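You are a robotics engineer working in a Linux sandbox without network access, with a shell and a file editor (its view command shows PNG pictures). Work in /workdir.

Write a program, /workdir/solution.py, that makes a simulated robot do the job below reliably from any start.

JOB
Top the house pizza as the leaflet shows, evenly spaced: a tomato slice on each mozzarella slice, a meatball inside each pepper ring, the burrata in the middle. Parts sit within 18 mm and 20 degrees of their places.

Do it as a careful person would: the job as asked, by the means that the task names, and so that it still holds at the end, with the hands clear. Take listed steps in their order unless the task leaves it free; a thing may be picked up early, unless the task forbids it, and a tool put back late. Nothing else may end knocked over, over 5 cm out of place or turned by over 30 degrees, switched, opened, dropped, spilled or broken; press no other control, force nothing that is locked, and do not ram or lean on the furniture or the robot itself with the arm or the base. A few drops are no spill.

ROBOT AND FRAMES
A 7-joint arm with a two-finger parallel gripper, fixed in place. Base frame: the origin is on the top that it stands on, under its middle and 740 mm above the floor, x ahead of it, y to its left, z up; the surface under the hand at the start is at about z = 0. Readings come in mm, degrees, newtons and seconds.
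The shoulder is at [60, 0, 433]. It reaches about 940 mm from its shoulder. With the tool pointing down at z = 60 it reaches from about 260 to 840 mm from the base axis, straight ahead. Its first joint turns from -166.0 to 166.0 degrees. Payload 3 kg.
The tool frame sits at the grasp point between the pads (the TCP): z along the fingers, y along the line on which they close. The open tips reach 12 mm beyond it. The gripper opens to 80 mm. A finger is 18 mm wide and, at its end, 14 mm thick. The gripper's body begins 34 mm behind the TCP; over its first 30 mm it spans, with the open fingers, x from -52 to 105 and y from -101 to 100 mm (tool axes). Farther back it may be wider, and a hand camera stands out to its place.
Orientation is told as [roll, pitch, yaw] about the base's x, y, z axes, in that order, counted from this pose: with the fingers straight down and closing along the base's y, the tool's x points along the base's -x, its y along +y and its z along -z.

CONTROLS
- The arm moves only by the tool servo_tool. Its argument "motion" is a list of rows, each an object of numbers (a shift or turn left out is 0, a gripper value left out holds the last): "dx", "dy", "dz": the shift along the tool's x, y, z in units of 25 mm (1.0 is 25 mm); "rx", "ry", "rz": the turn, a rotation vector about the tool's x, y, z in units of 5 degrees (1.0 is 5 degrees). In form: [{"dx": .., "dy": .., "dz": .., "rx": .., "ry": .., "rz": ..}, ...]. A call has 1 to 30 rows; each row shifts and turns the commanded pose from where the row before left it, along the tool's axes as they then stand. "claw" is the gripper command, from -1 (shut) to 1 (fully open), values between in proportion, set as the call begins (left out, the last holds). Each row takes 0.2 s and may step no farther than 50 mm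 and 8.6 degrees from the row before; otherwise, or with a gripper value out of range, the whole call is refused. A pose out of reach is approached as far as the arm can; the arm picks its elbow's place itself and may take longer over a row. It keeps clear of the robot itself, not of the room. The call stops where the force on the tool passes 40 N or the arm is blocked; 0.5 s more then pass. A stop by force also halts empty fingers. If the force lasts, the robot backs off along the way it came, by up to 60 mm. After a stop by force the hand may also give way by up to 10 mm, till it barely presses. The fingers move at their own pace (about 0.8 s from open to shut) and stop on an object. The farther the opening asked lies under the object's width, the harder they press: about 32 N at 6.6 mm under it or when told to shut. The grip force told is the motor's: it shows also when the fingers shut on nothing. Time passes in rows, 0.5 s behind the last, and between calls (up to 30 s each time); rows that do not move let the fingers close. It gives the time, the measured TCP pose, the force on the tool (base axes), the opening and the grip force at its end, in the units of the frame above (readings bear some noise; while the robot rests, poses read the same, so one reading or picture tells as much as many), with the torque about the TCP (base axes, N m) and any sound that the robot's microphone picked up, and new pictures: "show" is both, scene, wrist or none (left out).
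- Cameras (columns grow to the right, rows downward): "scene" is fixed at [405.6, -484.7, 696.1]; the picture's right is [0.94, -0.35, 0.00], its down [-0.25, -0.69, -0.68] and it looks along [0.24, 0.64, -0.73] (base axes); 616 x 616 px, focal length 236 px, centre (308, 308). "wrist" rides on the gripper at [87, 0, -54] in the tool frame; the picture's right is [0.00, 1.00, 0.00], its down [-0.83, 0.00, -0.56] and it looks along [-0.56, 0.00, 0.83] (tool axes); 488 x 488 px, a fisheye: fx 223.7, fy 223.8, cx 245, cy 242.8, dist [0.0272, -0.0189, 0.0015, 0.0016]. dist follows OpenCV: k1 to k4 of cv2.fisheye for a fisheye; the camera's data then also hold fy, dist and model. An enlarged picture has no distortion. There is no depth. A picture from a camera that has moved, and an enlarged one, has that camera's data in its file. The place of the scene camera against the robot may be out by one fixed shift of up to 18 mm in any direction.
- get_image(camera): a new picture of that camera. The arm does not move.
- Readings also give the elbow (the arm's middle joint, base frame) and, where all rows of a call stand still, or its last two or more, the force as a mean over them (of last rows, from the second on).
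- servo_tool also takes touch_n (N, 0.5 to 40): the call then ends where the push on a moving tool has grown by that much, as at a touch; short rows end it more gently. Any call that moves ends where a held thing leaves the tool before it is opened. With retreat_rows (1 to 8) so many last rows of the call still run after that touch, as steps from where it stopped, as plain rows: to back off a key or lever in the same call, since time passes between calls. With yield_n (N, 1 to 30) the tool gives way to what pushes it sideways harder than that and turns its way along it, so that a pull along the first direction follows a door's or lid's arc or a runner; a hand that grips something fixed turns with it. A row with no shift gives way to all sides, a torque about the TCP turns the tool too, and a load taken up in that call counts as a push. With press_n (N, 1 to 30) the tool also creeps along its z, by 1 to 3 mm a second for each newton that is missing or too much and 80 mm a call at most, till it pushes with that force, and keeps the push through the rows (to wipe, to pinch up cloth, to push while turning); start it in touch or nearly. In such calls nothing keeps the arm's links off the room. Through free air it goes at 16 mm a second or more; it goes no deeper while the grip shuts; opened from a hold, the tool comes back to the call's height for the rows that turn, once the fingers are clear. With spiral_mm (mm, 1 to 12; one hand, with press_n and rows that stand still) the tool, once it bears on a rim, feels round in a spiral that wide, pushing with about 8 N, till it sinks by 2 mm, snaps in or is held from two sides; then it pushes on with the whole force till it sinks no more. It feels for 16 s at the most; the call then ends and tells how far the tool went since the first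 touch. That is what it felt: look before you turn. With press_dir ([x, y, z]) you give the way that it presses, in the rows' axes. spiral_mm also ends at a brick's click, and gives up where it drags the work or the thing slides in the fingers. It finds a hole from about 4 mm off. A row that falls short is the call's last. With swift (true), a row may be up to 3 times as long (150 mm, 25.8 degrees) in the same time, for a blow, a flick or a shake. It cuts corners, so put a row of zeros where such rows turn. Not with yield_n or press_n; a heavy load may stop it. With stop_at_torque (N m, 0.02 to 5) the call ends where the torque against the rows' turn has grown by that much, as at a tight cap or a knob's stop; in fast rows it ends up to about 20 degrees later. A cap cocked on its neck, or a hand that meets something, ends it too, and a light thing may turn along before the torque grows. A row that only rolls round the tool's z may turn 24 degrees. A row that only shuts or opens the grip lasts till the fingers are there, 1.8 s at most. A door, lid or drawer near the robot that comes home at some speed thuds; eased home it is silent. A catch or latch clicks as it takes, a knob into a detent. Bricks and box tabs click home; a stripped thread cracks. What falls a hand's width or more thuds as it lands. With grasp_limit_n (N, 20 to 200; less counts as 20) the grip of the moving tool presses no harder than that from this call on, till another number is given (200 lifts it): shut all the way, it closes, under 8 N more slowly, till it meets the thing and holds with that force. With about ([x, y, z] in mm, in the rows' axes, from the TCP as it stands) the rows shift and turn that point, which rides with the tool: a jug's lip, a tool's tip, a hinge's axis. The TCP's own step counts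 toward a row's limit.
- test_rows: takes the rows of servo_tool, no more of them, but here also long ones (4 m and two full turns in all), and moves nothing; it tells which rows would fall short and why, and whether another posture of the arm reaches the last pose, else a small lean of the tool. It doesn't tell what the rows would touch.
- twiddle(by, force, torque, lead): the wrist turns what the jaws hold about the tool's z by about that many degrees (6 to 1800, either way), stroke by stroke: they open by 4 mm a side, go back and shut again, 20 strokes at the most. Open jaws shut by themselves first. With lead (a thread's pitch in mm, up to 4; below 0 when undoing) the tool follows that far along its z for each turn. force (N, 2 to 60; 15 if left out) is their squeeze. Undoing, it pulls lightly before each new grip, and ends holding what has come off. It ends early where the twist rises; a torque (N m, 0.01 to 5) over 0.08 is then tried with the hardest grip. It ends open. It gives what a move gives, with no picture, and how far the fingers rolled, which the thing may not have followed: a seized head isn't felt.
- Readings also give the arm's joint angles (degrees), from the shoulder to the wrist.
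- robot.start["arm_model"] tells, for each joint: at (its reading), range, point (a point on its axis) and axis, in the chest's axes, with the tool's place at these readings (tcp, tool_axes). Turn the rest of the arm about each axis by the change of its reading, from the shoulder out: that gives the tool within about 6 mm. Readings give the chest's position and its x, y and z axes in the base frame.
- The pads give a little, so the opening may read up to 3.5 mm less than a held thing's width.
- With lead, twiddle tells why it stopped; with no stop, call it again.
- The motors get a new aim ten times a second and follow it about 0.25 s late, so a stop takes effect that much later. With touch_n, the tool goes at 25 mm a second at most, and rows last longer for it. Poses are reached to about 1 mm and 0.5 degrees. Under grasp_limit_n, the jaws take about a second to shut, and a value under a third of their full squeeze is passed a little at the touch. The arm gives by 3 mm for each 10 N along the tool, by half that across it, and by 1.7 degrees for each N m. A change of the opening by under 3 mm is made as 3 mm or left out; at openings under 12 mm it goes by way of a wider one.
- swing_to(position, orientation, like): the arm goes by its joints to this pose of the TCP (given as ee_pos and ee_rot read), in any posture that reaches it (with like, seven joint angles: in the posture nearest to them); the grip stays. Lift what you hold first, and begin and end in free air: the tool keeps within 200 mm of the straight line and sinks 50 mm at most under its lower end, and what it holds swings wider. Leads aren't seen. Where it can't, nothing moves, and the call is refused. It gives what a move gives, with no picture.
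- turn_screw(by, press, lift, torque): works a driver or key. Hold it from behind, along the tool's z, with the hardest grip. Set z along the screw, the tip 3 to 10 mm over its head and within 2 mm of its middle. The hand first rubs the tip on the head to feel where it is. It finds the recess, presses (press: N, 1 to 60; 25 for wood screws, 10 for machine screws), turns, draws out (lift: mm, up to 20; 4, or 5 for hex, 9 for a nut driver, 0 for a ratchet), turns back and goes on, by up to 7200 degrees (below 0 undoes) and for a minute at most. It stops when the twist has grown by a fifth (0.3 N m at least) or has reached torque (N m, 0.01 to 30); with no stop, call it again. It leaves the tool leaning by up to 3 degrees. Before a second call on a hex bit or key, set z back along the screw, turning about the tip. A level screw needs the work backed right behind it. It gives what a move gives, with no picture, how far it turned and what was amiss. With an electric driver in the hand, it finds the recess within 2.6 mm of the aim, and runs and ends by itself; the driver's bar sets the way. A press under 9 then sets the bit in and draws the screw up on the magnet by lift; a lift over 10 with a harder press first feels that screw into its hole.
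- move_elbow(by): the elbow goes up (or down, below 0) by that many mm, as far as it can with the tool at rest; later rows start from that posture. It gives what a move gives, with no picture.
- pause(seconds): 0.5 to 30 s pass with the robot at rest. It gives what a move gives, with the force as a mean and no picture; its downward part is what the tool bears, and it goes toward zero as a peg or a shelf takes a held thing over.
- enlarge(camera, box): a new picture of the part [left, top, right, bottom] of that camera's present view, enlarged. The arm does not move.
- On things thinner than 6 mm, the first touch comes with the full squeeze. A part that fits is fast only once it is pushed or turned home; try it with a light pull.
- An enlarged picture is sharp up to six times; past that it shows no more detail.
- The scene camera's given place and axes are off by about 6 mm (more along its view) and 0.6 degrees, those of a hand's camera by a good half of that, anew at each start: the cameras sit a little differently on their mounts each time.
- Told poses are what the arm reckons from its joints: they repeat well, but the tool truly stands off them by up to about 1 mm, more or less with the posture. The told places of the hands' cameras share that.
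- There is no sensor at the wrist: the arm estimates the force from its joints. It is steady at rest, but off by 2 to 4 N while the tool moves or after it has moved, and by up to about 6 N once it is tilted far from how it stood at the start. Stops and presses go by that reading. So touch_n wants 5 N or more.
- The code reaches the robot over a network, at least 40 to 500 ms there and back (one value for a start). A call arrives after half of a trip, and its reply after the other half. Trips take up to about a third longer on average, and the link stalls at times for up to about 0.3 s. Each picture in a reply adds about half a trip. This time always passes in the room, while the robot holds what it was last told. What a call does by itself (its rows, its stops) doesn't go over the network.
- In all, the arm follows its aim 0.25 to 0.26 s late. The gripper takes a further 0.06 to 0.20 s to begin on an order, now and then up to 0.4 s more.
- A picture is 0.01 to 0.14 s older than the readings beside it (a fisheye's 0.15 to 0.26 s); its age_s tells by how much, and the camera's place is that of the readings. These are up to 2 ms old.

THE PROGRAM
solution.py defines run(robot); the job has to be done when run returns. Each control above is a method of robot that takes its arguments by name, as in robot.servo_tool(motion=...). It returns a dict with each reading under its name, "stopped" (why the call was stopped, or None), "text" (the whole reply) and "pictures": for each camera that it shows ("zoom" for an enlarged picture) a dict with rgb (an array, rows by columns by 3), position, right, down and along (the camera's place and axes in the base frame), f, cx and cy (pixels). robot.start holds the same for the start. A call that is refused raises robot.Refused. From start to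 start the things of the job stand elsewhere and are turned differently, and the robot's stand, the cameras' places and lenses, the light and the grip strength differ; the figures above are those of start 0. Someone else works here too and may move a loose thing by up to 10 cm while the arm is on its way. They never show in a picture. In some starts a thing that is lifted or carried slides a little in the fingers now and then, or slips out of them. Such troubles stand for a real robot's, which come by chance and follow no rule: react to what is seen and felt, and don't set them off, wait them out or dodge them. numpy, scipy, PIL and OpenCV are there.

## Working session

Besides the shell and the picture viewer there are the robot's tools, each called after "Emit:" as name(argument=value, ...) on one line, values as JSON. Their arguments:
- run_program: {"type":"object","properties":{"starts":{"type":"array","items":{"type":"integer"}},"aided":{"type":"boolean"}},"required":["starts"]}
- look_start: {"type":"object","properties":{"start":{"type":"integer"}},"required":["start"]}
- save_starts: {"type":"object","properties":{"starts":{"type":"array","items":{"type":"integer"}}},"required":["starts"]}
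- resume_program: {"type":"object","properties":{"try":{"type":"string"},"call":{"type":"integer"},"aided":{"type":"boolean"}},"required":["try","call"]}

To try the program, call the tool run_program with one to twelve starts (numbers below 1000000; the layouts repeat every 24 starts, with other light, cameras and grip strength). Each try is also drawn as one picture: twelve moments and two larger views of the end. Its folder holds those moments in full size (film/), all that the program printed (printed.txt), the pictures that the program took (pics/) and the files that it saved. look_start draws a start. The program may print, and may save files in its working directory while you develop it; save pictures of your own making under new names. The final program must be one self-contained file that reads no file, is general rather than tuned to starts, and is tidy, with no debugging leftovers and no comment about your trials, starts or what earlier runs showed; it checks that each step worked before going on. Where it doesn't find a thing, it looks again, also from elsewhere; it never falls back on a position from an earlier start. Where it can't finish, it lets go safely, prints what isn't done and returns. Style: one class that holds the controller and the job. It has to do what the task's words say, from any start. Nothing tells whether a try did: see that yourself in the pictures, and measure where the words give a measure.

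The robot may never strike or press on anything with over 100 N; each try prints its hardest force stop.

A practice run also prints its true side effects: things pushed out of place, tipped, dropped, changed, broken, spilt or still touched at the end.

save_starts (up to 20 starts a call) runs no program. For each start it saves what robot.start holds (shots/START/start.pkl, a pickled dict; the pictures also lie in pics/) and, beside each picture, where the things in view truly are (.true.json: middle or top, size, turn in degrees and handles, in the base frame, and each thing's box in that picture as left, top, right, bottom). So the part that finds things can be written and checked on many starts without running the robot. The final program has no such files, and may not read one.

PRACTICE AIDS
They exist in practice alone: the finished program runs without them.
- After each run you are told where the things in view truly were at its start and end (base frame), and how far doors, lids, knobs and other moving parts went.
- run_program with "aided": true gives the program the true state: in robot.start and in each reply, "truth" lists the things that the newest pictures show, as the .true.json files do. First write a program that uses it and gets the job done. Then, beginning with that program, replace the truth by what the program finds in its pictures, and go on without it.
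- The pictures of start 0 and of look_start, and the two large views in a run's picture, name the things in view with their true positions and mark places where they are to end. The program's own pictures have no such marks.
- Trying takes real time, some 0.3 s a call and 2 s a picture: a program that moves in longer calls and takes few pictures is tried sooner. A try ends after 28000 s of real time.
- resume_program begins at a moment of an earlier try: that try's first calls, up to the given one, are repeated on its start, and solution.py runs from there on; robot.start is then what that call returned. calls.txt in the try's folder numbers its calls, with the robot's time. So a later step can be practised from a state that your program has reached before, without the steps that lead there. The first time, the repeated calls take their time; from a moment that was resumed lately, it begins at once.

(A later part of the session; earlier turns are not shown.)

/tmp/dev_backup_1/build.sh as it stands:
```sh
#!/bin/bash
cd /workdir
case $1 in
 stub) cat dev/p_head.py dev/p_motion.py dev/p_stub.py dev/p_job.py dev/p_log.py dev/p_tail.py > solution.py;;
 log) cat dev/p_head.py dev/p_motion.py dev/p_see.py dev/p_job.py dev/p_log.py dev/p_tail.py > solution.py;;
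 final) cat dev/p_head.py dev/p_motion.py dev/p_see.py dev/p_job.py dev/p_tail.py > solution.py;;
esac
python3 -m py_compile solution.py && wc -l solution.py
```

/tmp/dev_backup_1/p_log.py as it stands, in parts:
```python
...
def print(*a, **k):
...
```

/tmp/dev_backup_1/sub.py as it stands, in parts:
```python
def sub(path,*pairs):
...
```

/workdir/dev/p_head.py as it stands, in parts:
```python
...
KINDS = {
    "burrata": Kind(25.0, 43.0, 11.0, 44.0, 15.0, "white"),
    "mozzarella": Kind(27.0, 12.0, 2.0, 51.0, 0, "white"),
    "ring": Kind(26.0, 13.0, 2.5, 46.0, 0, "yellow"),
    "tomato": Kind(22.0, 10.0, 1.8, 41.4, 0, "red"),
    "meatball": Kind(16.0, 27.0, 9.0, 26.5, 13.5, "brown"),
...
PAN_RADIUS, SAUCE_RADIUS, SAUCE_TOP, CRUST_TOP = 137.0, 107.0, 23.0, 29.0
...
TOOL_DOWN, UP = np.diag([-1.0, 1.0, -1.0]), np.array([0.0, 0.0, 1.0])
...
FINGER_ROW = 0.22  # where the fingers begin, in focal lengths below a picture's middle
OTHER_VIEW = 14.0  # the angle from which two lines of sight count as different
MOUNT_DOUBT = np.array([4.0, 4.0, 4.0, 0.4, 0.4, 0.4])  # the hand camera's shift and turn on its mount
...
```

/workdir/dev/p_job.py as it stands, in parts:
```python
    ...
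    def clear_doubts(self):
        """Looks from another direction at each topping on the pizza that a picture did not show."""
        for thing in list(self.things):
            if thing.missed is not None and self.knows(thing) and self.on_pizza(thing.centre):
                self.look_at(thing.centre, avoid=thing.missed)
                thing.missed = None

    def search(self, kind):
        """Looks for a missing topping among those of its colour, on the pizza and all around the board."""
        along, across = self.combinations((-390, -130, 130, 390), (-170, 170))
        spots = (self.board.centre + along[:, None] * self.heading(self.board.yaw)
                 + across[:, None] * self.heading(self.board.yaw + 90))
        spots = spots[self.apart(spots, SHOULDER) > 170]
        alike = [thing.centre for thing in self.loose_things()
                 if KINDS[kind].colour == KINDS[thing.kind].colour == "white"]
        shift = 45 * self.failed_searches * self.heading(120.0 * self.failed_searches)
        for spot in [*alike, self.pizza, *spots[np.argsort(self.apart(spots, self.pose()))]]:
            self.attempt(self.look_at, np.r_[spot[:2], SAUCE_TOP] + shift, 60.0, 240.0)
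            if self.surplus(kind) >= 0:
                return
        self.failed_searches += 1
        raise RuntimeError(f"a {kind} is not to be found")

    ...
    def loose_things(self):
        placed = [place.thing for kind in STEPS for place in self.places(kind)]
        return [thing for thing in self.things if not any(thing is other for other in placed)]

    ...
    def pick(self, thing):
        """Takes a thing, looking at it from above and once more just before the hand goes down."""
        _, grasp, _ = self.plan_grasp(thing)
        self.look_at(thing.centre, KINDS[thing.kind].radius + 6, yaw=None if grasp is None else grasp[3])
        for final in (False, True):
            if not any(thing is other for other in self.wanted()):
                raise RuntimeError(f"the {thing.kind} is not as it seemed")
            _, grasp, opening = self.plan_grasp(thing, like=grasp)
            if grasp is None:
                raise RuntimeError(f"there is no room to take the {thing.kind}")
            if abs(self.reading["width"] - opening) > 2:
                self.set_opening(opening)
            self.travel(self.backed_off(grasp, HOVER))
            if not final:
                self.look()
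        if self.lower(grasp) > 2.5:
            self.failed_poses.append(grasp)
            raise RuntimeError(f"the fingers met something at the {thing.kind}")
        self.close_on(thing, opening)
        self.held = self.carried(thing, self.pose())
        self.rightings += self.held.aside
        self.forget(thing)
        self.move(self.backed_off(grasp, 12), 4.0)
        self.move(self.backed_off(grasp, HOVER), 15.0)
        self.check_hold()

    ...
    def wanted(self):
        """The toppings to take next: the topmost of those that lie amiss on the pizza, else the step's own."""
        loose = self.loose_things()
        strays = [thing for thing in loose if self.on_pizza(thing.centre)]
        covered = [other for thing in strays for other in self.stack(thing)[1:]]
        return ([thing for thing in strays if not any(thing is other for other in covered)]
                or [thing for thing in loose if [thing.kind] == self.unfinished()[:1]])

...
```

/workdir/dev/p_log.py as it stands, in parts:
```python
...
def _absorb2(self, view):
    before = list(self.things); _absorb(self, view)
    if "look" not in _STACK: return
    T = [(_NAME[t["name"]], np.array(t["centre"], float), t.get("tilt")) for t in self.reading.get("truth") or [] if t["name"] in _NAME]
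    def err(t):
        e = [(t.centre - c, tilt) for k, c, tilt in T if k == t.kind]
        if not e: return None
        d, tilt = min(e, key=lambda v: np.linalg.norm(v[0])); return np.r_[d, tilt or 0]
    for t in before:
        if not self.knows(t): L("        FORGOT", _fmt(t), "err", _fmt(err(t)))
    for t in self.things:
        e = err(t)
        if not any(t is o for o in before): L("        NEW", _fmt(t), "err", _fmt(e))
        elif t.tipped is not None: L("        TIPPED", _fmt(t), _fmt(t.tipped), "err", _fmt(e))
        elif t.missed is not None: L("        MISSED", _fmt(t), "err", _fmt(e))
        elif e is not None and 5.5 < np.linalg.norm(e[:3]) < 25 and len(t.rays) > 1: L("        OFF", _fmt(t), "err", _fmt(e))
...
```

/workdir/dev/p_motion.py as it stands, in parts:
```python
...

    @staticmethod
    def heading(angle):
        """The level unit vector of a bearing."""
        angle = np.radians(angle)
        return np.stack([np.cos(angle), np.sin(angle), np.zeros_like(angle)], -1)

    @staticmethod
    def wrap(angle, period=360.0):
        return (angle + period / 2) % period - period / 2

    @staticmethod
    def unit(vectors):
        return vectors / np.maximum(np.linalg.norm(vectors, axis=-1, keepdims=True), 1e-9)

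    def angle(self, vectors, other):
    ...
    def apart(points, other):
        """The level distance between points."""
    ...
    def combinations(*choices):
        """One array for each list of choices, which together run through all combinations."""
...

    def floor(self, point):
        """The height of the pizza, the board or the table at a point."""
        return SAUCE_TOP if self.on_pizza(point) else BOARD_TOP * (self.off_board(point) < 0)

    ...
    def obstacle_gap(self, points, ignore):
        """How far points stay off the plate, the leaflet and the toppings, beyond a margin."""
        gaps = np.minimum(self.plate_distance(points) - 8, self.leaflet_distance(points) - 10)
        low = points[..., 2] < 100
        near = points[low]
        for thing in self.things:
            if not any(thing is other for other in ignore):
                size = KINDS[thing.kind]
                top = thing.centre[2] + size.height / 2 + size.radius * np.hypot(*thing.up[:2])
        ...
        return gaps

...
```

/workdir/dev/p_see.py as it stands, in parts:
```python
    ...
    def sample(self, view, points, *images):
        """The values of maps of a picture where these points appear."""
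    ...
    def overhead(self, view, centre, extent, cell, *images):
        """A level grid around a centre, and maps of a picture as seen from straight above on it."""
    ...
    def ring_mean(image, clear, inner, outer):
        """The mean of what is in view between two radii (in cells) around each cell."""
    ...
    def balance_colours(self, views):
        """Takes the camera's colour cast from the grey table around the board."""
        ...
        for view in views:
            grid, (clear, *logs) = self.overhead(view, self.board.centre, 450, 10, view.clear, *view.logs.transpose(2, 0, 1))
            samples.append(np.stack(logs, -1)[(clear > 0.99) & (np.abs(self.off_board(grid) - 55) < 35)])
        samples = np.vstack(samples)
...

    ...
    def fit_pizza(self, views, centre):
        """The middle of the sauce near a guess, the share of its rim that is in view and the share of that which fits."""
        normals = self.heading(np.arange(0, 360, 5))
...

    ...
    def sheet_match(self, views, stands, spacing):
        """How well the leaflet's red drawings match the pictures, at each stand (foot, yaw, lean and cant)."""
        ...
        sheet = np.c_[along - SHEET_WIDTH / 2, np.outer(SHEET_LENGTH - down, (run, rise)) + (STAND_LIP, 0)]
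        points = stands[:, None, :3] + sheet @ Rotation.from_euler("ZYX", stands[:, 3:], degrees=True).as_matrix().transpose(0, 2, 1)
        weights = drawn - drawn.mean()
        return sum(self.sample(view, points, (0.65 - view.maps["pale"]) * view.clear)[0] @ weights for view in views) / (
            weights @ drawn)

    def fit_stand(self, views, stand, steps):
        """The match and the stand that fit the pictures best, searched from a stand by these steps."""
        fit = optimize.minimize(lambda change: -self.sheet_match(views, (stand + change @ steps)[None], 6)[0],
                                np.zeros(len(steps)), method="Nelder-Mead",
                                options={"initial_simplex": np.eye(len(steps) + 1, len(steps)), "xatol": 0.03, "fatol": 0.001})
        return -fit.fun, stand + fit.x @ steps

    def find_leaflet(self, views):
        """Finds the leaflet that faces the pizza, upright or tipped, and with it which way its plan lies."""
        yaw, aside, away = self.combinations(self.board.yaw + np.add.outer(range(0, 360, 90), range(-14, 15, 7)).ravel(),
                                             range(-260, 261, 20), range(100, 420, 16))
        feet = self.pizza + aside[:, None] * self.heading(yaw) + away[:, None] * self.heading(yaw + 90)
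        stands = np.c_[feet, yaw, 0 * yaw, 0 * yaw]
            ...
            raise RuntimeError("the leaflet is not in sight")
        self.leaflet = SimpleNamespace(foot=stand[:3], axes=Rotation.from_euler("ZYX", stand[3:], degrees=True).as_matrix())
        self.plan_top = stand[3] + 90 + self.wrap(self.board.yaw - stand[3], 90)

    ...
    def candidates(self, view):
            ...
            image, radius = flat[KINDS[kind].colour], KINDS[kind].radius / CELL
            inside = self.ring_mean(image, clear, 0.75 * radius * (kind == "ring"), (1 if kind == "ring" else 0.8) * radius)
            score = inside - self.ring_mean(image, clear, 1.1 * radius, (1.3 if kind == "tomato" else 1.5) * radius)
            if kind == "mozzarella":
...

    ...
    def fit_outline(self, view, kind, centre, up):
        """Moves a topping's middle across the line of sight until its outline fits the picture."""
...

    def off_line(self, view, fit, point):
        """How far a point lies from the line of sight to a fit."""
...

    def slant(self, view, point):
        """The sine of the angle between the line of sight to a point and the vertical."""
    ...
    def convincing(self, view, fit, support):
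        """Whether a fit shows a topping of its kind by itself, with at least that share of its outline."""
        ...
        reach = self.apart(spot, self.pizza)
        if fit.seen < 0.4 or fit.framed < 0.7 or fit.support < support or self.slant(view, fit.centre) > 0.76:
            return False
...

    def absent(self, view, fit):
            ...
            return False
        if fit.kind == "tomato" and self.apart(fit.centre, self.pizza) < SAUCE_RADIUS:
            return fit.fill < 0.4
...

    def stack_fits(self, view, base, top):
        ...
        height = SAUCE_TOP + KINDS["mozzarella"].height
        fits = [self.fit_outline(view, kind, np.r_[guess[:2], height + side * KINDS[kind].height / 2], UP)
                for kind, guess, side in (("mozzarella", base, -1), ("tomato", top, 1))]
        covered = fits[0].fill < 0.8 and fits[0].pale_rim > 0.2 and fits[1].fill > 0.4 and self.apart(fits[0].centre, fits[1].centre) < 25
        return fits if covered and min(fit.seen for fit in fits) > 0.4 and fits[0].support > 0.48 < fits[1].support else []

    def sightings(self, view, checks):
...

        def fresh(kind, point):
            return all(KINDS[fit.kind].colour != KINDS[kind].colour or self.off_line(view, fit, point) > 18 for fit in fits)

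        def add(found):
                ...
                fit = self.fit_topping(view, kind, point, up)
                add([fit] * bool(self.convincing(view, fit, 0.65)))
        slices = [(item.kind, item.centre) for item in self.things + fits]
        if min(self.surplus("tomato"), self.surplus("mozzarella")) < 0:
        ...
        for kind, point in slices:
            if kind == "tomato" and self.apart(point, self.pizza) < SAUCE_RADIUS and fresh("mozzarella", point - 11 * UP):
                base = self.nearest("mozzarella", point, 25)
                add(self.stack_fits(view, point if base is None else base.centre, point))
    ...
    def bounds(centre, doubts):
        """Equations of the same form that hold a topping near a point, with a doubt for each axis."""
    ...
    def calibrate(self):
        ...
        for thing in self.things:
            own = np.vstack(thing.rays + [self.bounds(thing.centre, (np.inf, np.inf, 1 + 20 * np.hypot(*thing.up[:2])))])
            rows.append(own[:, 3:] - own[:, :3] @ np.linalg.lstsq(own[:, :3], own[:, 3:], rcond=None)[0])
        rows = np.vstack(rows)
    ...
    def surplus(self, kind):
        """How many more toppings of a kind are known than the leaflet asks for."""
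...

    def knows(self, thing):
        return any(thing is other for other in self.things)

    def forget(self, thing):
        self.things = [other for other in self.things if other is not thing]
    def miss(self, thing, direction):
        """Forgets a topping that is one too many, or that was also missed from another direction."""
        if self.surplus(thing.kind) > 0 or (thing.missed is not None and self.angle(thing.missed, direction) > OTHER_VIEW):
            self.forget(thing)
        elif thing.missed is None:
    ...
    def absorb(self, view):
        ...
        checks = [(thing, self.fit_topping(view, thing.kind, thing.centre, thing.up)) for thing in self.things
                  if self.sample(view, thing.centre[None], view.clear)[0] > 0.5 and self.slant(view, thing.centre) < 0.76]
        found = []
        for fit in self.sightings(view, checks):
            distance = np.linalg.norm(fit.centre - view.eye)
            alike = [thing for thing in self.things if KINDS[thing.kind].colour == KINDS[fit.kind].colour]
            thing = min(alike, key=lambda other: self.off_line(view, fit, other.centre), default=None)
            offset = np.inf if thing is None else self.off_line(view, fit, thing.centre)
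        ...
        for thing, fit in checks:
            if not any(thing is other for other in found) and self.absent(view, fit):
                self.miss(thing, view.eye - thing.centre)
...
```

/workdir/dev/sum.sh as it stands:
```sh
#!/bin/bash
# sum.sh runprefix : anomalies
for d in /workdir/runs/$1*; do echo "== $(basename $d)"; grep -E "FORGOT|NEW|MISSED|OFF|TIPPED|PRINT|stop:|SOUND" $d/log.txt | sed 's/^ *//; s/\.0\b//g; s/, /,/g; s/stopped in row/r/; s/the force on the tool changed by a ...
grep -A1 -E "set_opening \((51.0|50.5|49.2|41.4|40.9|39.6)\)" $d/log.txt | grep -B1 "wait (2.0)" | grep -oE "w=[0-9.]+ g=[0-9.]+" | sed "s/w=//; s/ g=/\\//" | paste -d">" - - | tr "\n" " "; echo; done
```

```bash
cd /workdir/dev; python3 - <<'E'
from sub import *
sub('p_see.py',
('''            grid, (clear, *logs) = self.overhead(view, self.board.centre, 450, 10, view.clear, *view.logs.transpose(2, 0, 1))
''','''            grid, (clear, *logs) = self.overhead(view, self.board.centre, 450, 10, view.clear, *cv2.split(view.logs))
'''),
('"""The middle of the sauce near a guess, the share of its rim that is in view and the share of that which fits."""',
 '"""The middle of the sauce near a guess, the share of its rim in view and the share of that which fits."""'),
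('''        points = stands[:, None, :3] + sheet @ Rotation.from_euler("ZYX", stands[:, 3:], degrees=True).as_matrix().transpose(0, 2, 1)
        weights = drawn - drawn.mean()
        return sum(self.sample(view, points, (0.65 - view.maps["pale"]) * view.clear)[0] @ weights for view in views) / (
            weights @ drawn)
''','''        points = stands[:, None, :3] + sheet @ self.turned(stands).transpose(0, 2, 1)
        coloured = sum(self.sample(view, points, (0.65 - view.maps["pale"]) * view.clear)[0] for view in views)
        weights = drawn - drawn.mean()
        return coloured @ weights / (weights @ drawn)
'''),
('''        fit = optimize.minimize(lambda change: -self.sheet_match(views, (stand + change @ steps)[None], 6)[0],
                                np.zeros(len(steps)), method="Nelder-Mead",
                                options={"initial_simplex": np.eye(len(steps) + 1, len(steps)), "xatol": 0.03, "fatol": 0.001})
''','''        options = {"initial_simplex": np.eye(len(steps) + 1, len(steps)), "xatol": 0.03, "fatol": 0.001}
        fit = optimize.minimize(lambda change: -self.sheet_match(views, (stand + change @ steps)[None], 6)[0],
                                np.zeros(len(steps)), method="Nelder-Mead", options=options)
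'''),
('''        yaw, aside, away = self.combinations(self.board.yaw + np.add.outer(range(0, 360, 90), range(-14, 15, 7)).ravel(),
                                             range(-260, 261, 20), range(100, 420, 16))
''','''        side, skew, aside, away = self.combinations(range(0, 360, 90), range(-14, 15, 7),
                                                    range(-260, 261, 20), range(100, 420, 16))
        yaw = self.board.yaw + side + skew
'''),
('axes=Rotation.from_euler("ZYX", stand[3:], degrees=True).as_matrix())','axes=self.turned(stand))'),
('''            inside = self.ring_mean(image, clear, 0.75 * radius * (kind == "ring"), (1 if kind == "ring" else 0.8) * radius)
''','''            inner, outer = (0.75, 1.0) if kind == "ring" else (0.0, 0.8)
            inside = self.ring_mean(image, clear, inner * radius, outer * radius)
'''),
('''        fits = [self.fit_outline(view, kind, np.r_[guess[:2], height + side * KINDS[kind].height / 2], UP)
                for kind, guess, side in (("mozzarella", base, -1), ("tomato", top, 1))]
        covered = fits[0].fill < 0.8 and fits[0].pale_rim > 0.2 and fits[1].fill > 0.4 and self.apart(fits[0].centre, fits[1].centre) < 25
        return fits if covered and min(fit.seen for fit in fits) > 0.4 and fits[0].support > 0.48 < fits[1].support else []
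''','''        under, over = (self.fit_outline(view, kind, np.r_[guess[:2], height + side * KINDS[kind].height / 2], UP)
                       for kind, guess, side in (("mozzarella", base, -1), ("tomato", top, 1)))
        covered = under.fill < 0.8 and under.pale_rim > 0.2 and over.fill > 0.4
        plain = all(fit.seen > 0.4 and fit.support > 0.48 for fit in (under, over))
        return [under, over] if covered and plain and self.apart(under.centre, over.centre) < 25 else []
'''),
('''            return all(KINDS[fit.kind].colour != KINDS[kind].colour or self.off_line(view, fit, point) > 18 for fit in fits)
''','''            return all(self.off_line(view, fit, point) > 18 for fit in self.alike(kind, fits))
'''),
('''                add([fit] * bool(self.convincing(view, fit, 0.65)))
''','''                if self.convincing(view, fit, 0.65):
                    add([fit])
'''),
('''            if kind == "tomato" and self.apart(point, self.pizza) < SAUCE_RADIUS and fresh("mozzarella", point - 11 * UP):
''','''            if kind == "tomato" and self.on_sauce(point) and fresh("mozzarella", point - 11 * UP):
'''),
('''        if fit.kind == "tomato" and self.apart(fit.centre, self.pizza) < SAUCE_RADIUS:''','''        if fit.kind == "tomato" and self.on_sauce(fit.centre):'''),
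('''            own = np.vstack(thing.rays + [self.bounds(thing.centre, (np.inf, np.inf, 1 + 20 * np.hypot(*thing.up[:2])))])
''','''            height_doubt = 1 + 20 * np.hypot(*thing.up[:2])
            own = np.vstack(thing.rays + [self.bounds(thing.centre, (np.inf, np.inf, height_doubt))])
'''),
('''        if self.surplus(thing.kind) > 0 or (thing.missed is not None and self.angle(thing.missed, direction) > OTHER_VIEW):
''','''        twice = thing.missed is not None and self.angle(thing.missed, direction) > OTHER_VIEW
        if twice or self.surplus(thing.kind) > 0:
'''),
('''                  if self.sample(view, thing.centre[None], view.clear)[0] > 0.5 and self.slant(view, thing.centre) < 0.76]
''','''                  if self.sample(view, thing.centre[None], view.clear)[0] > 0.5
                  and self.slant(view, thing.centre) < MOST_SLANT]
'''),
('self.slant(view, fit.centre) > 0.76','self.slant(view, fit.centre) > MOST_SLANT'),
('''            alike = [thing for thing in self.things if KINDS[thing.kind].colour == KINDS[fit.kind].colour]
''','''            alike = self.alike(fit.kind, self.things)
'''),
('''    def knows(self, thing):
        return any(thing is other for other in self.things)

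''',''),
('if not any(thing is other for other in found) and','if not self.among(thing, found) and'),
('''    def off_line(self, view, fit, point):''','''    @staticmethod
    def alike(kind, items):
        """Those of the items that have the colour of a kind."""
        return [item for item in items if KINDS[item.kind].colour == KINDS[kind].colour]

    def off_line(self, view, fit, point):'''),
)
sub('p_head.py',('OTHER_VIEW = 14.0 ','MOST_SLANT = 0.76  # the sine of the most oblique line of sight that is trusted\nOTHER_VIEW = 14.0 '))
sub('p_motion.py',
('''    @staticmethod
    def axes(poses):
        """The tool's axes (as columns) at one pose or at many."""
        return Rotation.from_euler("ZYX", poses[..., -3:], degrees=True).as_matrix() @ TOOL_DOWN
''','''    @staticmethod
    def among(thing, things):
        return any(thing is other for other in things)

    @staticmethod
    def turned(poses):
        """The rotation matrix of one pose, or those of many."""
        return Rotation.from_euler("ZYX", poses[..., -3:], degrees=True).as_matrix()

    def axes(self, poses):
        """The tool's axes (as columns) at one pose or at many."""
        return self.turned(poses) @ TOOL_DOWN
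'''),
('if not any(thing is other for other in ignore):','if not self.among(thing, ignore):'),
('''    def floor(self, point):''','''    def on_sauce(self, point):
        return self.apart(point, self.pizza) < SAUCE_RADIUS

    def floor(self, point):'''))
sub('p_job.py',
('self.knows(thing) and','self.among(thing, self.things) and'),
('if not any(thing is other for other in placed)]','if not self.among(thing, placed)]'),
('if not any(thing is other for other in self.wanted()):','if not self.among(thing, self.wanted()):'),
('if not any(thing is other for other in covered)]','if not self.among(thing, covered)]'),
('''        alike = [thing.centre for thing in self.loose_things()
                 if KINDS[kind].colour == KINDS[thing.kind].colour == "white"]
''','''        alike = [thing.centre for thing in self.alike(kind, self.loose_things()) if thing.kind != kind]
'''))
sub('p_log.py',('self.knows(t)','self.among(t, self.things)'))
E
bash build.sh log; awk 'length>120{print FILENAME":"FNR": "$0}' p_head.py p_motion.py p_see.py p_job.py; tail -12 replay.py | cut -c1-220; grep -n "knows\|Setback\|WAVES" bench.py replay.py why.py
```

```text
1528 solution.py
            w=min([w for w in T if w.kind==last_t.kind] or T,key=lambda w:c.apart(last_t.centre,w.centre)); e=last_t.centre-w.centre; y=np.radians(c.pose()[3])
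            E.append((last_t.kind,e[0]*np.cos(y)+e[1]*np.sin(y),-e[0]*np.sin(y)+e[1]*np.cos(y),e[2],0))
    a=np.array([e[1:] for e in E] or [[0]*4])
    return head+f"\n     {(time.time()-t0)/max(n,1):.2f}s grasp mean {a.mean(0).round(1)} max {np.abs(a).max(0).round(1)} mount {c.mount_error.round(2)}"+''.join('\n     '+o for o in out[:9]),E
if __name__=='__main__':
    runs=[r for r in RUNS if any(r.endswith('start'+a) or a in r[-14:-7] and len(a)==3 for a in sys.argv[1:])] if sys.argv[1:] else RUNS
    with mp.Pool(2) as P: R=P.map(work,runs,1)
    for r,_ in R: print(r)
    E=sum([e for _,e in R],[])
    for k in S.KINDS:
        a=np.array([e[1:] for e in E if e[0]==k])
        if len(a): print(k,len(a),np.median(a,0).round(1),a.std(0).round(1))
bench.py:8:    """a controller that knows board, pizza, leaflet and cast from the truth"""
```

Emit:
run_program(starts=[120,144,71,50,53,58,62,57], aided=true)

```text
start 120: the program ran to its end; ended at 706 s after 422 calls; force stops 0; side effects: none; picture: runs/028_start120/film.png
truly, at the start (base frame, mm): mozzarella slice middle [537.0, 364.0, 6.0], turned -149.0 degrees; mozzarella slice middle [317.0, 205.0, 18.0], turned 170.0 degrees; vine tomato slice middle [452.0, 152.0, 17.0], turned -106.0 degrees; vine tomato slice middle [317.0, 119.0, 17.0], turned 17.0 degrees; vine tomato slice middle [229.0, 118.0, 17.0], turned -129.0 degrees; yellow pepper ring middle [405.0, 597.0, 19.0], turned -133.0 degrees; yellow pepper ring middle [317.0, 596.0, 19.0], turned -50.0 degrees; yellow pepper ring middle [229.0, 598.0, 19.0], turned 87.0 degrees; beef meatball middle [486.0, 647.0, 14.0], turned -62.0 degrees; beef meatball middle [342.0, 689.0, 26.0], turned 108.0 degrees; beef meatball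 middle [257.0, 716.0, 26.0], turned -139.0 degrees; burrata middle [167.0, 675.0, 34.0], turned 138.0 degrees; house pizza leaflet middle [110.0, 384.0, 150.0], turned 103.0 degrees; sauced pizza middle [305.0, 400.0, 21.0], turned 90.0 degrees; topping board middle [300.0, 400.0, 6.0], turned 90.0 degrees
truly, at the end (base frame, mm): mozzarella slice middle [237.0, 400.0, 29.0], turned -42.0 degrees; mozzarella slice middle [342.0, 461.0, 29.0], turned 168.0 degrees; mozzarella slice middle [341.0, 338.0, 29.0], turned 93.0 degrees; vine tomato slice middle [239.0, 401.0, 40.0], turned 20.0 degrees; vine tomato slice middle [342.0, 461.0, 40.0], turned 25.0 degrees; vine tomato slice middle [341.0, 339.0, 40.0], turned -136.0 degrees; yellow pepper ring middle [269.0, 337.0, 30.0], turned -168.0 degrees; yellow pepper ring middle [271.0, 462.0, 30.0], turned -20.0 degrees; yellow pepper ring middle [377.0, 401.0, 30.0], turned 79.0 degrees; beef meatball middle [377.0, 402.0, 37.0], turned -60.0 degrees; beef meatball middle [270.0, 337.0, 37.0], turned 60.0 degrees; beef meatball middle [272.0, 463.0, 37.0], turned -112.0 degrees; burrata middle [306.0, 401.0, 45.0], turned 137.0 degrees; sauced pizza middle [305.0, 400.0, 21.0], turned 90.0 degrees; topping board middle [300.0, 400.0, 6.0], turned 90.0 degrees; house pizza leaflet middle [79.0, 386.0, 147.0], turned 92.0 degrees
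Setback: the fingers met something at the burrata.
The pizza is topped.
END bu1 mo4 mo0 mo2 ri1 ri1 ri2 to6 to1 to2 me1 me2 me3 t 706.1 cpu 50

start 144: the program ran to its end; ended at 766 s after 402 calls; force stops 0; side effects: none; picture: runs/028_start144/film.png
truly, at the start (base frame, mm): mozzarella slice middle [537.0, 364.0, 6.0], turned -149.0 degrees; mozzarella slice middle [317.0, 205.0, 18.0], turned 170.0 degrees; mozzarella slice middle [229.0, 206.0, 18.0], turned 129.0 degrees; vine tomato slice middle [452.0, 152.0, 17.0], turned -106.0 degrees; vine tomato slice middle [317.0, 119.0, 17.0], turned 17.0 degrees; vine tomato slice middle [229.0, 118.0, 17.0], turned -129.0 degrees; yellow pepper ring middle [405.0, 597.0, 19.0], turned -133.0 degrees; yellow pepper ring middle [317.0, 596.0, 19.0], turned -50.0 degrees; yellow pepper ring middle [229.0, 598.0, 19.0], turned 87.0 degrees; beef meatball middle [342.0, 689.0, 26.0], turned 108.0 degrees; beef meatball middle [257.0, 716.0, 26.0], turned -139.0 degrees; burrata middle [167.0, 675.0, 34.0], turned 138.0 degrees; house pizza leaflet middle [110.0, 384.0, 150.0], turned 103.0 degrees; sauced pizza middle [305.0, 400.0, 21.0], turned 90.0 degrees; topping board middle [300.0, 400.0, 6.0], turned 90.0 degrees
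truly, at the end (base frame, mm): mozzarella slice middle [234.0, 401.0, 29.0], turned -54.0 degrees; mozzarella slice middle [341.0, 462.0, 29.0], turned 168.0 degrees; mozzarella slice middle [340.0, 338.0, 29.0], turned 92.0 degrees; vine tomato slice middle [236.0, 403.0, 40.0], turned 21.0 degrees; vine tomato slice middle [342.0, 460.0, 40.0], turned 25.0 degrees; vine tomato slice middle [339.0, 337.0, 40.0], turned -138.0 degrees; yellow pepper ring middle [270.0, 462.0, 30.0], turned -103.0 degrees; yellow pepper ring middle [268.0, 338.0, 30.0], turned -90.0 degrees; yellow pepper ring middle [377.0, 400.0, 30.0], turned 104.0 degrees; beef meatball middle [378.0, 401.0, 37.0], turned -60.0 degrees; beef meatball middle [269.0, 338.0, 37.0], turned 65.0 degrees; beef meatball middle [271.0, 463.0, 37.0], turned -125.0 degrees; burrata middle [303.0, 399.0, 45.0], turned 139.0 degrees; sauced pizza middle [305.0, 400.0, 21.0], turned 90.0 degrees; topping board middle [300.0, 400.0, 6.0], turned 90.0 degrees; house pizza leaflet middle [74.0, 384.0, 146.0], turned 93.0 degrees
The pizza is topped.
END bu2 mo1 mo1 mo0 ri1 ri0 ri1 to4 to2 to3 me0 me1 me2 t 765.8 cpu 46

start 71: the program ran to its end; ended at 682 s after 403 calls; force stops 0; side effects: none; picture: runs/028_start71/film.png
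truly, at the start (base frame, mm): mozzarella slice middle [405.0, 38.0, 16.0], turned -164.0 degrees; mozzarella slice middle [298.0, 133.0, 18.0], turned 125.0 degrees; mozzarella slice middle [237.0, 196.0, 18.0], turned 84.0 degrees; vine tomato slice middle [592.0, 111.0, 5.0], turned -57.0 degrees; vine tomato slice middle [222.0, 72.0, 17.0], turned -104.0 degrees; vine tomato slice middle [175.0, 134.0, 17.0], turned -174.0 degrees; yellow pepper ring middle [638.0, 348.0, 19.0], turned -178.0 degrees; yellow pepper ring middle [575.0, 410.0, 19.0], turned -94.0 degrees; yellow pepper ring middle [482.0, 498.0, 19.0], turned -80.0 degrees; beef meatball middle [742.0, 357.0, 14.0], turned 96.0 degrees; beef meatball middle [647.0, 453.0, 26.0], turned -58.0 degrees; beef meatball middle [618.0, 499.0, 26.0], turned 129.0 degrees; burrata middle [537.0, 569.0, 34.0], turned 173.0 degrees; sauced pizza middle [428.0, 279.0, 21.0], turned 45.0 degrees
truly, at the end (base frame, mm): mozzarella slice middle [410.0, 208.0, 29.0], turned 154.0 degrees; mozzarella slice middle [376.0, 331.0, 29.0], turned 179.0 degrees; mozzarella slice middle [497.0, 299.0, 29.0], turned 73.0 degrees; vine tomato slice middle [376.0, 332.0, 40.0], turned -89.0 degrees; vine tomato slice middle [498.0, 300.0, 40.0], turned -107.0 degrees; vine tomato slice middle [409.0, 209.0, 40.0], turned 160.0 degrees; yellow pepper ring middle [447.0, 349.0, 30.0], turned -160.0 degrees; yellow pepper ring middle [479.0, 229.0, 30.0], turned -24.0 degrees; yellow pepper ring middle [358.0, 260.0, 30.0], turned -145.0 degrees; beef meatball middle [478.0, 229.0, 37.0], turned 95.0 degrees; beef meatball middle [447.0, 350.0, 37.0], turned -56.0 degrees; beef meatball middle [358.0, 260.0, 37.0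], turned 128.0 degrees; burrata middle [428.0, 280.0, 45.0], turned 174.0 degrees; sauced pizza middle [428.0, 279.0, 21.0], turned 45.0 degrees; topping board middle [424.0, 283.0, 6.0], turned 45.0 degrees; house pizza leaflet middle [201.0, 464.0, 133.0], turned 47.0 degrees
Setback: the tomato is not as it seemed.
The pizza is topped.
END bu1 mo2 mo2 mo1 ri1 ri1 ri1 to2 to1 to2 me1 me1 me1 t 681.7 cpu 40

start 50: the program ran to its end; ended at 686 s after 432 calls; force stops 0; side effects: none; picture: runs/028_start50/film.png
truly, at the start (base frame, mm): mozzarella slice middle [415.0, -43.0, 6.0], turned 169.0 degrees; mozzarella slice middle [298.0, 133.0, 18.0], turned 125.0 degrees; mozzarella slice middle [237.0, 196.0, 18.0], turned 84.0 degrees; vine tomato slice middle [586.0, 146.0, 5.0], turned -170.0 degrees; vine tomato slice middle [286.0, 37.0, 17.0], turned 73.0 degrees; vine tomato slice middle [175.0, 134.0, 17.0], turned -174.0 degrees; yellow pepper ring middle [638.0, 348.0, 19.0], turned -178.0 degrees; yellow pepper ring middle [575.0, 410.0, 19.0], turned -94.0 degrees; yellow pepper ring middle [494.0, 496.0, 19.0], turned -16.0 degrees; beef meatball middle [656.0, 233.0, 14.0], turned 69.0 degrees; beef meatball middle [647.0, 453.0, 26.0], turned -58.0 degrees; beef meatball middle [624.0, 523.0, 26.0], turned 14.0 degrees; burrata middle [549.0, 608.0, 34.0], turned 169.0 degrees; sauced pizza middle [428.0, 279.0, 21.0], turned 45.0 degrees; topping board middle [424.0, 283.0, 6.0], turned 45.0 degrees; house pizza leaflet middle [202.0, 453.0, 133.0], turned 44.0 degrees
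truly, at the end (base frame, mm): mozzarella slice middle [377.0, 332.0, 29.0], turned 122.0 degrees; mozzarella slice middle [496.0, 299.0, 29.0], turned 107.0 degrees; mozzarella slice middle [409.0, 210.0, 29.0], turned 85.0 degrees; vine tomato slice middle [375.0, 334.0, 40.0], turned 158.0 degrees; vine tomato slice middle [495.0, 300.0, 40.0], turned 69.0 degrees; vine tomato slice middle [408.0, 211.0, 40.0], turned 160.0 degrees; yellow pepper ring middle [358.0, 262.0, 30.0], turned 138.0 degrees; yellow pepper ring middle [447.0, 350.0, 30.0], turned -84.0 degrees; yellow pepper ring middle [480.0, 229.0, 30.0], turned 31.0 degrees; beef meatball middle [479.0, 229.0, 37.0], turned 87.0 degrees; beef meatball middle [358.0, 262.0, 37.0], turned -60.0 degrees; beef meatball middle [447.0, 350.0, 37.0], turned 16.0 degrees; burrata middle [428.0, 280.0, 45.0], turned 169.0 degrees; sauced pizza middle [428.0, 279.0, 21.0], turned 45.0 degrees; topping board middle [424.0, 283.0, 6.0], turned 45.0 degrees; house pizza leaflet middle [202.0, 453.0, 133.0], turned 44.0 degrees
Setback: the ring is not between the fingers.
The pizza is topped.
END bu1 mo2 mo1 mo2 ri2 ri1 ri1 to5 to2 to3 me2 me1 me1 t 685.5 cpu 38

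start 53: the program ran to its end; ended at 709 s after 421 calls; force stops 0; side effects: none; picture: runs/028_start53/film.png
truly, at the start (base frame, mm): mozzarella slice middle [405.0, 306.0, 18.0], turned -24.0 degrees; mozzarella slice middle [317.0, 305.0, 18.0], turned 170.0 degrees; mozzarella slice middle [229.0, 306.0, 18.0], turned 129.0 degrees; vine tomato slice middle [523.0, 373.0, 5.0], turned 158.0 degrees; vine tomato slice middle [317.0, 219.0, 17.0], turned 17.0 degrees; vine tomato slice middle [229.0, 218.0, 17.0], turned -129.0 degrees; yellow pepper ring middle [405.0, 697.0, 19.0], turned -133.0 degrees; yellow pepper ring middle [317.0, 696.0, 19.0], turned -49.0 degrees; yellow pepper ring middle [229.0, 698.0, 19.0], turned 87.0 degrees; beef meatball middle [501.0, 592.0, 14.0], turned -162.0 degrees; beef meatball middle [337.0, 778.0, 26.0], turned -13.0 degrees; beef meatball middle [225.0, 757.0, 26.0], turned 177.0 degrees; burrata middle [121.0, 782.0, 22.0], turned -134.0 degrees; sauced pizza middle [305.0, 500.0, 21.0], turned 90.0 degrees; topping board middle [300.0, 500.0, 6.0], turned 90.0 degrees; house pizza leaflet middle [16.0, 496.0, 133.0], turned 89.0 degrees
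truly, at the end (base frame, mm): mozzarella slice middle [341.0, 437.0, 29.0], turned -3.0 degrees; mozzarella slice middle [342.0, 562.0, 29.0], turned 171.0 degrees; mozzarella slice middle [231.0, 500.0, 29.0], turned 63.0 degrees; vine tomato slice middle [232.0, 500.0, 40.0], turned -143.0 degrees; vine tomato slice middle [341.0, 437.0, 40.0], turned 70.0 degrees; vine tomato slice middle [341.0, 561.0, 40.0], turned -131.0 degrees; yellow pepper ring middle [377.0, 499.0, 30.0], turned -134.0 degrees; yellow pepper ring middle [269.0, 563.0, 30.0], turned 102.0 degrees; beef meatball middle [270.0, 563.0, 37.0], turned 4.0 degrees; beef meatball middle [377.0, 499.0, 37.0], turned 176.0 degrees; burrata middle [303.0, 500.0, 45.0], turned -133.0 degrees; sauced pizza middle [305.0, 500.0, 21.0], turned 90.0 degrees; topping board middle [300.0, 500.0, 6.0], turned 90.0 degrees; house pizza leaflet middle [16.0, 496.0, 133.0], turned 89.0 degrees
Setback: a burrata is not to be found.
Setback: the meatball is not as it seemed.
The pizza is topped.
END bu2 mo2 mo1 mo1 ri0 ri1 ri1 to1 to1 to1 me1 me1 me1 t 709.2 cpu 47

start 58: the program ran to its end; ended at 636 s after 396 calls; force stops 0; side effects: none; picture: runs/028_start58/film.png
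truly, at the start (base frame, mm): mozzarella slice middle [419.0, 129.0, 18.0], turned 118.0 degrees; mozzarella slice middle [317.0, 155.0, 18.0], turned 170.0 degrees; mozzarella slice middle [229.0, 156.0, 18.0], turned 129.0 degrees; vine tomato slice middle [502.0, 180.0, 5.0], turned 27.0 degrees; vine tomato slice middle [398.0, 44.0, 17.0], turned 109.0 degrees; vine tomato slice middle [229.0, 68.0, 17.0], turned -129.0 degrees; yellow pepper ring middle [405.0, 547.0, 19.0], turned -133.0 degrees; yellow pepper ring middle [317.0, 546.0, 19.0], turned -50.0 degrees; yellow pepper ring middle [229.0, 548.0, 19.0], turned 87.0 degrees; beef meatball middle [476.0, 533.0, 14.0], turned -116.0 degrees; beef meatball middle [337.0, 628.0, 26.0], turned -13.0 degrees; beef meatball middle [109.0, 645.0, 15.0], turned -101.0 degrees; burrata middle [195.0, 630.0, 34.0], turned 90.0 degrees; sauced pizza middle [305.0, 350.0, 21.0], turned 90.0 degrees; topping board middle [300.0, 350.0, 6.0], turned 90.0 degrees
truly, at the end (base frame, mm): mozzarella slice middle [231.0, 350.0, 29.0], turned 89.0 degrees; mozzarella slice middle [339.0, 288.0, 29.0], turned -161.0 degrees; mozzarella slice middle [341.0, 413.0, 29.0], turned 127.0 degrees; vine tomato slice middle [338.0, 414.0, 40.0], turned 35.0 degrees; vine tomato slice middle [229.0, 351.0, 40.0], turned 126.0 degrees; vine tomato slice middle [339.0, 289.0, 40.0], turned -165.0 degrees; yellow pepper ring middle [267.0, 412.0, 30.0], turned -102.0 degrees; yellow pepper ring middle [375.0, 350.0, 30.0], turned 35.0 degrees; yellow pepper ring middle [266.0, 287.0, 30.0], turned 47.0 degrees; beef meatball middle [374.0, 351.0, 37.0], turned -114.0 degrees; beef meatball middle [264.0, 286.0, 37.0],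 turned -13.0 degrees; beef meatball middle [267.0, 417.0, 38.0], turned -121.0 degrees; burrata middle [303.0, 350.0, 45.0], turned 87.0 degrees; sauced pizza middle [305.0, 350.0, 21.0], turned 90.0 degrees; topping board middle [300.0, 350.0, 6.0], turned 90.0 degrees; house pizza leaflet middle [-13.0, 554.0, 133.0], turned 94.0 degrees
Setback: the ring is not between the fingers.
The pizza is topped.
END bu2 mo2 mo2 mo1 ri3 ri2 ri2 to4 to2 to3 me5 me3 me5/t104 t 636.1 cpu 38

start 62: the program ran to its end; ended at 602 s after 399 calls; force stops 0; side effects: none; picture: runs/028_start62/film.png
truly, at the start (base frame, mm): mozzarella slice middle [670.0, 492.0, 18.0], turned -33.0 degrees; mozzarella slice middle [692.0, 362.0, 18.0], turned -55.0 degrees; mozzarella slice middle [753.0, 299.0, 18.0], turned -96.0 degrees; vine tomato slice middle [460.0, 499.0, 5.0], turned 107.0 degrees; vine tomato slice middle [719.0, 439.0, 17.0], turned 141.0 degrees; vine tomato slice middle [815.0, 361.0, 17.0], turned 6.0 degrees; yellow pepper ring middle [352.0, 147.0, 19.0], turned 2.0 degrees; yellow pepper ring middle [415.0, 85.0, 19.0], turned 85.0 degrees; yellow pepper ring middle [476.0, 22.0, 19.0], turned -138.0 degrees; beef meatball middle [313.0, 216.0, 14.0], turned -123.0 degrees; beef meatball middle [343.0, 42.0, 26.0], turned 122.0 degrees; beef meatball middle [405.0, -11.0, 26.0], turned -112.0 degrees; burrata middle [473.0, -127.0, 26.0], turned -59.0 degrees; house pizza leaflet middle [792.0, 30.0, 133.0], turned -134.0 degrees; sauced pizza middle [562.0, 216.0, 21.0], turned -135.0 degrees; topping board middle [566.0, 212.0, 6.0], turned -135.0 degrees
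truly, at the end (base frame, mm): mozzarella slice middle [491.0, 198.0, 29.0], turned -39.0 degrees; mozzarella slice middle [615.0, 165.0, 29.0], turned -2.0 degrees; mozzarella slice middle [581.0, 286.0, 29.0], turned -94.0 degrees; vine tomato slice middle [615.0, 164.0, 40.0], turned 108.0 degrees; vine tomato slice middle [490.0, 199.0, 40.0], turned 141.0 degrees; vine tomato slice middle [581.0, 288.0, 40.0], turned -65.0 degrees; yellow pepper ring middle [544.0, 145.0, 30.0], turned 14.0 degrees; yellow pepper ring middle [511.0, 268.0, 30.0], turned -8.0 degrees; yellow pepper ring middle [629.0, 235.0, 30.0], turned -150.0 degrees; beef meatball middle [512.0, 268.0, 37.0], turned -121.0 degrees; beef meatball middle [542.0, 147.0, 37.0], turned 120.0 degrees; beef meatball middle [628.0, 236.0, 37.0], turned -111.0 degrees; burrata middle [565.0, 215.0, 45.0], turned -56.0 degrees; sauced pizza middle [562.0, 216.0, 21.0], turned -135.0 degrees; topping board middle [566.0, 212.0, 6.0], turned -135.0 degrees; house pizza leaflet middle [792.0, 30.0, 133.0], turned -134.0 degrees
Setback: the mozzarella is not in the hand.
The pizza is topped.
END bu3 mo2 mo1 mo2 ri3 ri1 ri2 to2 to2 to3 me4 me1 me1 t 602.0 cpu 37

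start 57: the program ran to its end; ended at 674 s after 437 calls; force stops 0; side effects: none; picture: runs/028_start57/film.png
truly, at the start (base frame, mm): mozzarella slice middle [629.0, 353.0, 18.0], turned 111.0 degrees; mozzarella slice middle [692.0, 291.0, 18.0], turned -55.0 degrees; mozzarella slice middle [753.0, 228.0, 18.0], turned -96.0 degrees; vine tomato slice middle [689.0, 413.0, 17.0], turned 94.0 degrees; vine tomato slice middle [752.0, 352.0, 17.0], turned 152.0 degrees; vine tomato slice middle [793.0, 298.0, 17.0], turned -122.0 degrees; yellow pepper ring middle [309.0, 97.0, 19.0], turned -75.0 degrees; yellow pepper ring middle [415.0, 15.0, 19.0], turned 85.0 degrees; yellow pepper ring middle [494.0, -64.0, 19.0], turned 77.0 degrees; beef meatball middle [397.0, 228.0, 14.0], turned 54.0 degrees; beef meatball middle [343.0, -29.0, 26.0], turned 122.0 degrees; beef meatball middle [438.0, -128.0, 26.0], turned 179.0 degrees; burrata middle [472.0, -205.0, 25.0], turned -153.0 degrees
truly, at the end (base frame, mm): mozzarella slice middle [616.0, 94.0, 29.0], turned 167.0 degrees; mozzarella slice middle [494.0, 127.0, 29.0], turned -71.0 degrees; mozzarella slice middle [581.0, 216.0, 29.0], turned -88.0 degrees; vine tomato slice middle [494.0, 126.0, 40.0], turned 106.0 degrees; vine tomato slice middle [617.0, 96.0, 40.0], turned 155.0 degrees; vine tomato slice middle [582.0, 216.0, 40.0], turned -159.0 degrees; yellow pepper ring middle [544.0, 75.0, 30.0], turned -50.0 degrees; yellow pepper ring middle [511.0, 198.0, 30.0], turned 13.0 degrees; yellow pepper ring middle [633.0, 165.0, 30.0], turned 73.0 degrees; beef meatball middle [513.0, 198.0, 37.0], turned 56.0 degrees; beef meatball middle [544.0, 76.0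, 37.0], turned 124.0 degrees; beef meatball middle [631.0, 165.0, 37.0], turned 177.0 degrees; burrata middle [565.0, 144.0, 45.0], turned -155.0 degrees; sauced pizza middle [562.0, 145.0, 21.0], turned -135.0 degrees; topping board middle [566.0, 141.0, 6.0], turned -135.0 degrees; house pizza leaflet middle [782.0, -43.0, 133.0], turned -137.0 degrees
Setback: the fingers met something at the mozzarella.
The pizza is topped.
END bu3 mo3 mo1 mo2 ri2 ri2 ri1 to5 to2 to2 me1 me3 me1 t 674.0 cpu 38
```

```bash
cd /workdir/dev; ./sum.sh 028 110 9 | grep -v "is topped"; grep -h MAP ../runs/028_start1[24]*/log.txt | cut -c55-170
```

```text
== 028_start120
stop: r 7: TOUCH [173.7,677.4,66.5,29.6,7.8,-0.4] [74.3,58.9,6.2,82.4,0.4,44.4,47.9] [0.1,-0.7,1.5]
PRINT Setback: the fingers met something at the burrata.
49.7/1.6>49.5/1.6 50.8/0.7>50.8/0.7 51.3/0.8>51.0/1.2 40.7/1.3>40.7/1.2 34.5/10.0>41.1/0.4 41.6/1.1>41.6/0.8 
== 028_start144
51.1/1.1>51.1/0.7 49.7/2.1>49.7/0.8 50.8/0.6>50.8/1.6 40.3/1.4>40.3/1.7 40.3/1.5>40.0/1.4 41.4/1.2>41.4/0.5 
== 028_start50
PRINT Setback: the ring is not between the fingers.
NEW <ring [675.1,378.1,18.5]> err [0.1,-0.9,-0.5,0]
51.0/1.2>51.0/0.9 51.2/1.5>51.2/0.4 48.5/2.3>50.8/0.3 40.0/1.7>40.0/1.1 41.5/1.4>41.2/0.8 41.5/1.1>41.5/0.2 
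== 028_start53
FORGOT <mozzarella [120.6,786.2,12.1]> err [-108.4,480.2,-5.9,0]
PRINT Setback: a burrata is not to be found.
NEW <burrata [123.3,780.3,24.2]> err [2.3,-1.7,2.2,0]
OFF <tomato [331.6,578.4,40]> err [-9.4,17.4,0,0]
PRINT Setback: the meatball is not as it seemed.
MISSED <tomato [341.1,562.2,40]> err [0.1,1.2,-0,0]
51.1/0.8>51.1/0.9 51.1/1.2>51.1/1.3 49.9/1.3>49.9/1.1 41.3/1.2>41.3/0.7 39.8/2.2>39.8/1.8 40.6/0.9>41.0/1.0 
== 028_start57
stop: r 3: the held thing left the tool; the commanded pose is now the measured one [692.6,291.2,32.7,52.3,-0.
stop: r 5: TOUCH [629.5,352.6,35.2,60.2,0.2,-0.1] [34.1,58.5,-2.4,90.2,3.7,31.5,-30.5] [-2,0.5,1.3]
PRINT Setback: the fingers met something at the mozzarella.
FORGOT <mozzarella [629.4,353,18]> err [-60.6,21,-0,0]
NEW <mozzarella [690.8,331.9,18]> err [0.8,-0.1,-0,0]
51.2/1.8>50.7/0.5 51.3/1.2>51.2/0.8 51.2/1.9>50.5/0.9 41.7/0.8>41.7/1.0 39.3/2.8>42.0/0.7 41.8/0.7>41.7/0.8 
== 028_start58
PRINT Setback: the ring is not between the fingers.
NEW <ring [296.2,531.4,18.5]> err [-1.8,-0.6,-0.5,0]
50.2/0.8>50.2/1.1 49.8/1.6>49.8/1.0 49.1/1.9>50.2/1.3 40.5/1.5>40.5/1.4 40.5/0.8>40.5/0.9 39.9/1.4>39.9/1.6 
== 028_start62
PRINT Setback: the mozzarella is not in the hand.
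NEW <mozzarella [671.1,493.2,18]> err [1.1,0.2,0,0]
stop: r 9: TOUCH [632.6,236.1,37.1,17.9,-0.3,0] [27.5,52.3,-4.6,104,8.9,23.8,-1.4] [-0.6,-1.6,0.4]
45.6/1.0>50.8/1.7 49.6/1.8>51.1/0.5 45.3/1.1>51.1/1.2 50.8/2.5>50.5/1.0 40.6/1.5>40.6/1.1 40.3/2.0>40.0/1.9 41.5/1.6>41.5/1.3 
== 028_start71
OFF <tomato [394,339.8,40]> err [18,7.8,0,0]
MISSED <ring [445.3,350.4,29.5]> err [-1.7,1.4,-0.5,0]
PRINT Setback: the tomato is not as it seemed.
MISSED <ring [445.3,350.4,29.5]> err [-1.7,1.4,-0.5,0]
MISSED <mozzarella [498.2,299.3,29]> err [1.2,0.3,0,0]
MISSED <tomato [497.6,300.2,40]> err [-0.4,0.2,-0,0]
50.8/1.6>50.8/1.1 51.2/1.6>50.8/0.7 51.2/1.2>51.2/0.9 40.4/1.8>40.4/1.1 41.6/1.1>41.6/0.8 40.4/3.2>40.0/0.9 
.5, 0.0] leaflet [231.9, 411.4, 42.8] [102.6, -0.3, -13.4] top 180 mount [1.2, 0.6, 4.7, -0.3, 0.0, 0.0] {'mozzarell
.3, 0.0] leaflet [198.7, 390.2, 32.2] [92.0, -0.6, -10.6] top 180 mount [1.0, 0.6, 4.4, -0.3, 0.1, -0.0] {}
.5, 0.0] leaflet [229.8, 410.2, 39.2] [102.2, -0.5, -12.2] top 180 mount [2.2, 0.7, -1.6, -0.1, -0.2, 0.1] {'mozzare
.5, 0.0] leaflet [192.1, 390.6, 30.0] [92.9, -0.4, -10.0] top 180 mount [2.0, 1.0, -1.9, -0.1, -0.2, 0.1] {}
```

```bash
cd /workdir/dev; grep -n -A22 "> pick (<meatball \[1[01]" ../runs/028_start58/log.txt | grep -E "picture|pick|lower|plan_grasp" | cut -c1-150 | head -8; python3 - <<'E'
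import json
for l in open('/workdir/runs/028_start58/meta.jsonl'):
    m=json.loads(l)
    for t in m['truth'] or []:
        if 'meatball' in t['name'] and abs(t['centre'][0]-109)<10 and m['tag'].startswith('pick') and m['n']>50: print(m['n'],m['tag'],t['centre'],t['tilt'],t['yaw'])
E
cat why.py
```

```text
375: > pick (<meatball [107.5, 645.5, 13.5]>) t=498.3
376-   plan_grasp (<meatball [107.5, 645.5, 13.5]>) -> (13.2, [108.5, 645.4, 20.9, 172.5, -8.0, 0.0], 46.0) cpu=0.3
379-      picture 53 pick/look_at/look [122.2, 731.4, 129.5, 80.0, 0.1, -0.2]
380-   plan_grasp (<meatball [108.3, 645.4, 13.5]>) -> (13.1, [109.4, 645.2, 20.9, 172.5, -8.0, 0.0], 46.0) cpu=0.3
383-      picture 54 pick/look [120.6, 643.5, 105.6, 172.2, -7.9, 0.3]
384-   plan_grasp (<meatball [108.1, 644.6, 13.5]>) -> (13.1, [109.2, 644.5, 20.9, 172.5, -8.0, 0.0], 46.0) cpu=0.2
386-   lower ([109.2, 644.5, 20.9, 172.5, -8.0, 0.0]) -> 0.9 cpu=0.0 w=45.8 g=0.0 F=[0.1, 0.9, 1.6] j=[67, 60, 18, 95, -16, 28, -82]
395-      picture 55 put/look [278.3, 409.5, 133.9, 168.0, -8.3, -0.2]
53 pick/look_at/look [109.0, 645.0, 15.0] 104 -101.0
54 pick/look [109.0, 645.0, 15.0] 104 -101.0
"""why.py run:n:x,y : the fits near a point"""
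from bench import *
for a in sys.argv[1:]:
    run,ns,p=a.split(':'); P=np.r_[np.array(p.split(','),float)[:2],20]; c,M=known(run)
    for n in ns.split(','):
        m=M[int(n)]; c.reading=m; v=c.develop(cam.load(m['file']))
        for kind,pt in c.candidates(v):
            pt,up=c.settle(kind,v.eye,pt)
            if c.apart(pt,P)<45:
                f=c.fit_topping(v,kind,pt,up); x,y=c.project(v,f.centre)
                print(run,n,kind,f.centre.round(),'px',round(float(np.hypot(x-244,y-243))),'slant %.2f'%c.slant(v,f.centre),{k:np.round(x,2).tolist() if x is not None else x for k,x in vars(f).items() if k not in('centre','kind')},c.convincing(v,f,0.65))
```

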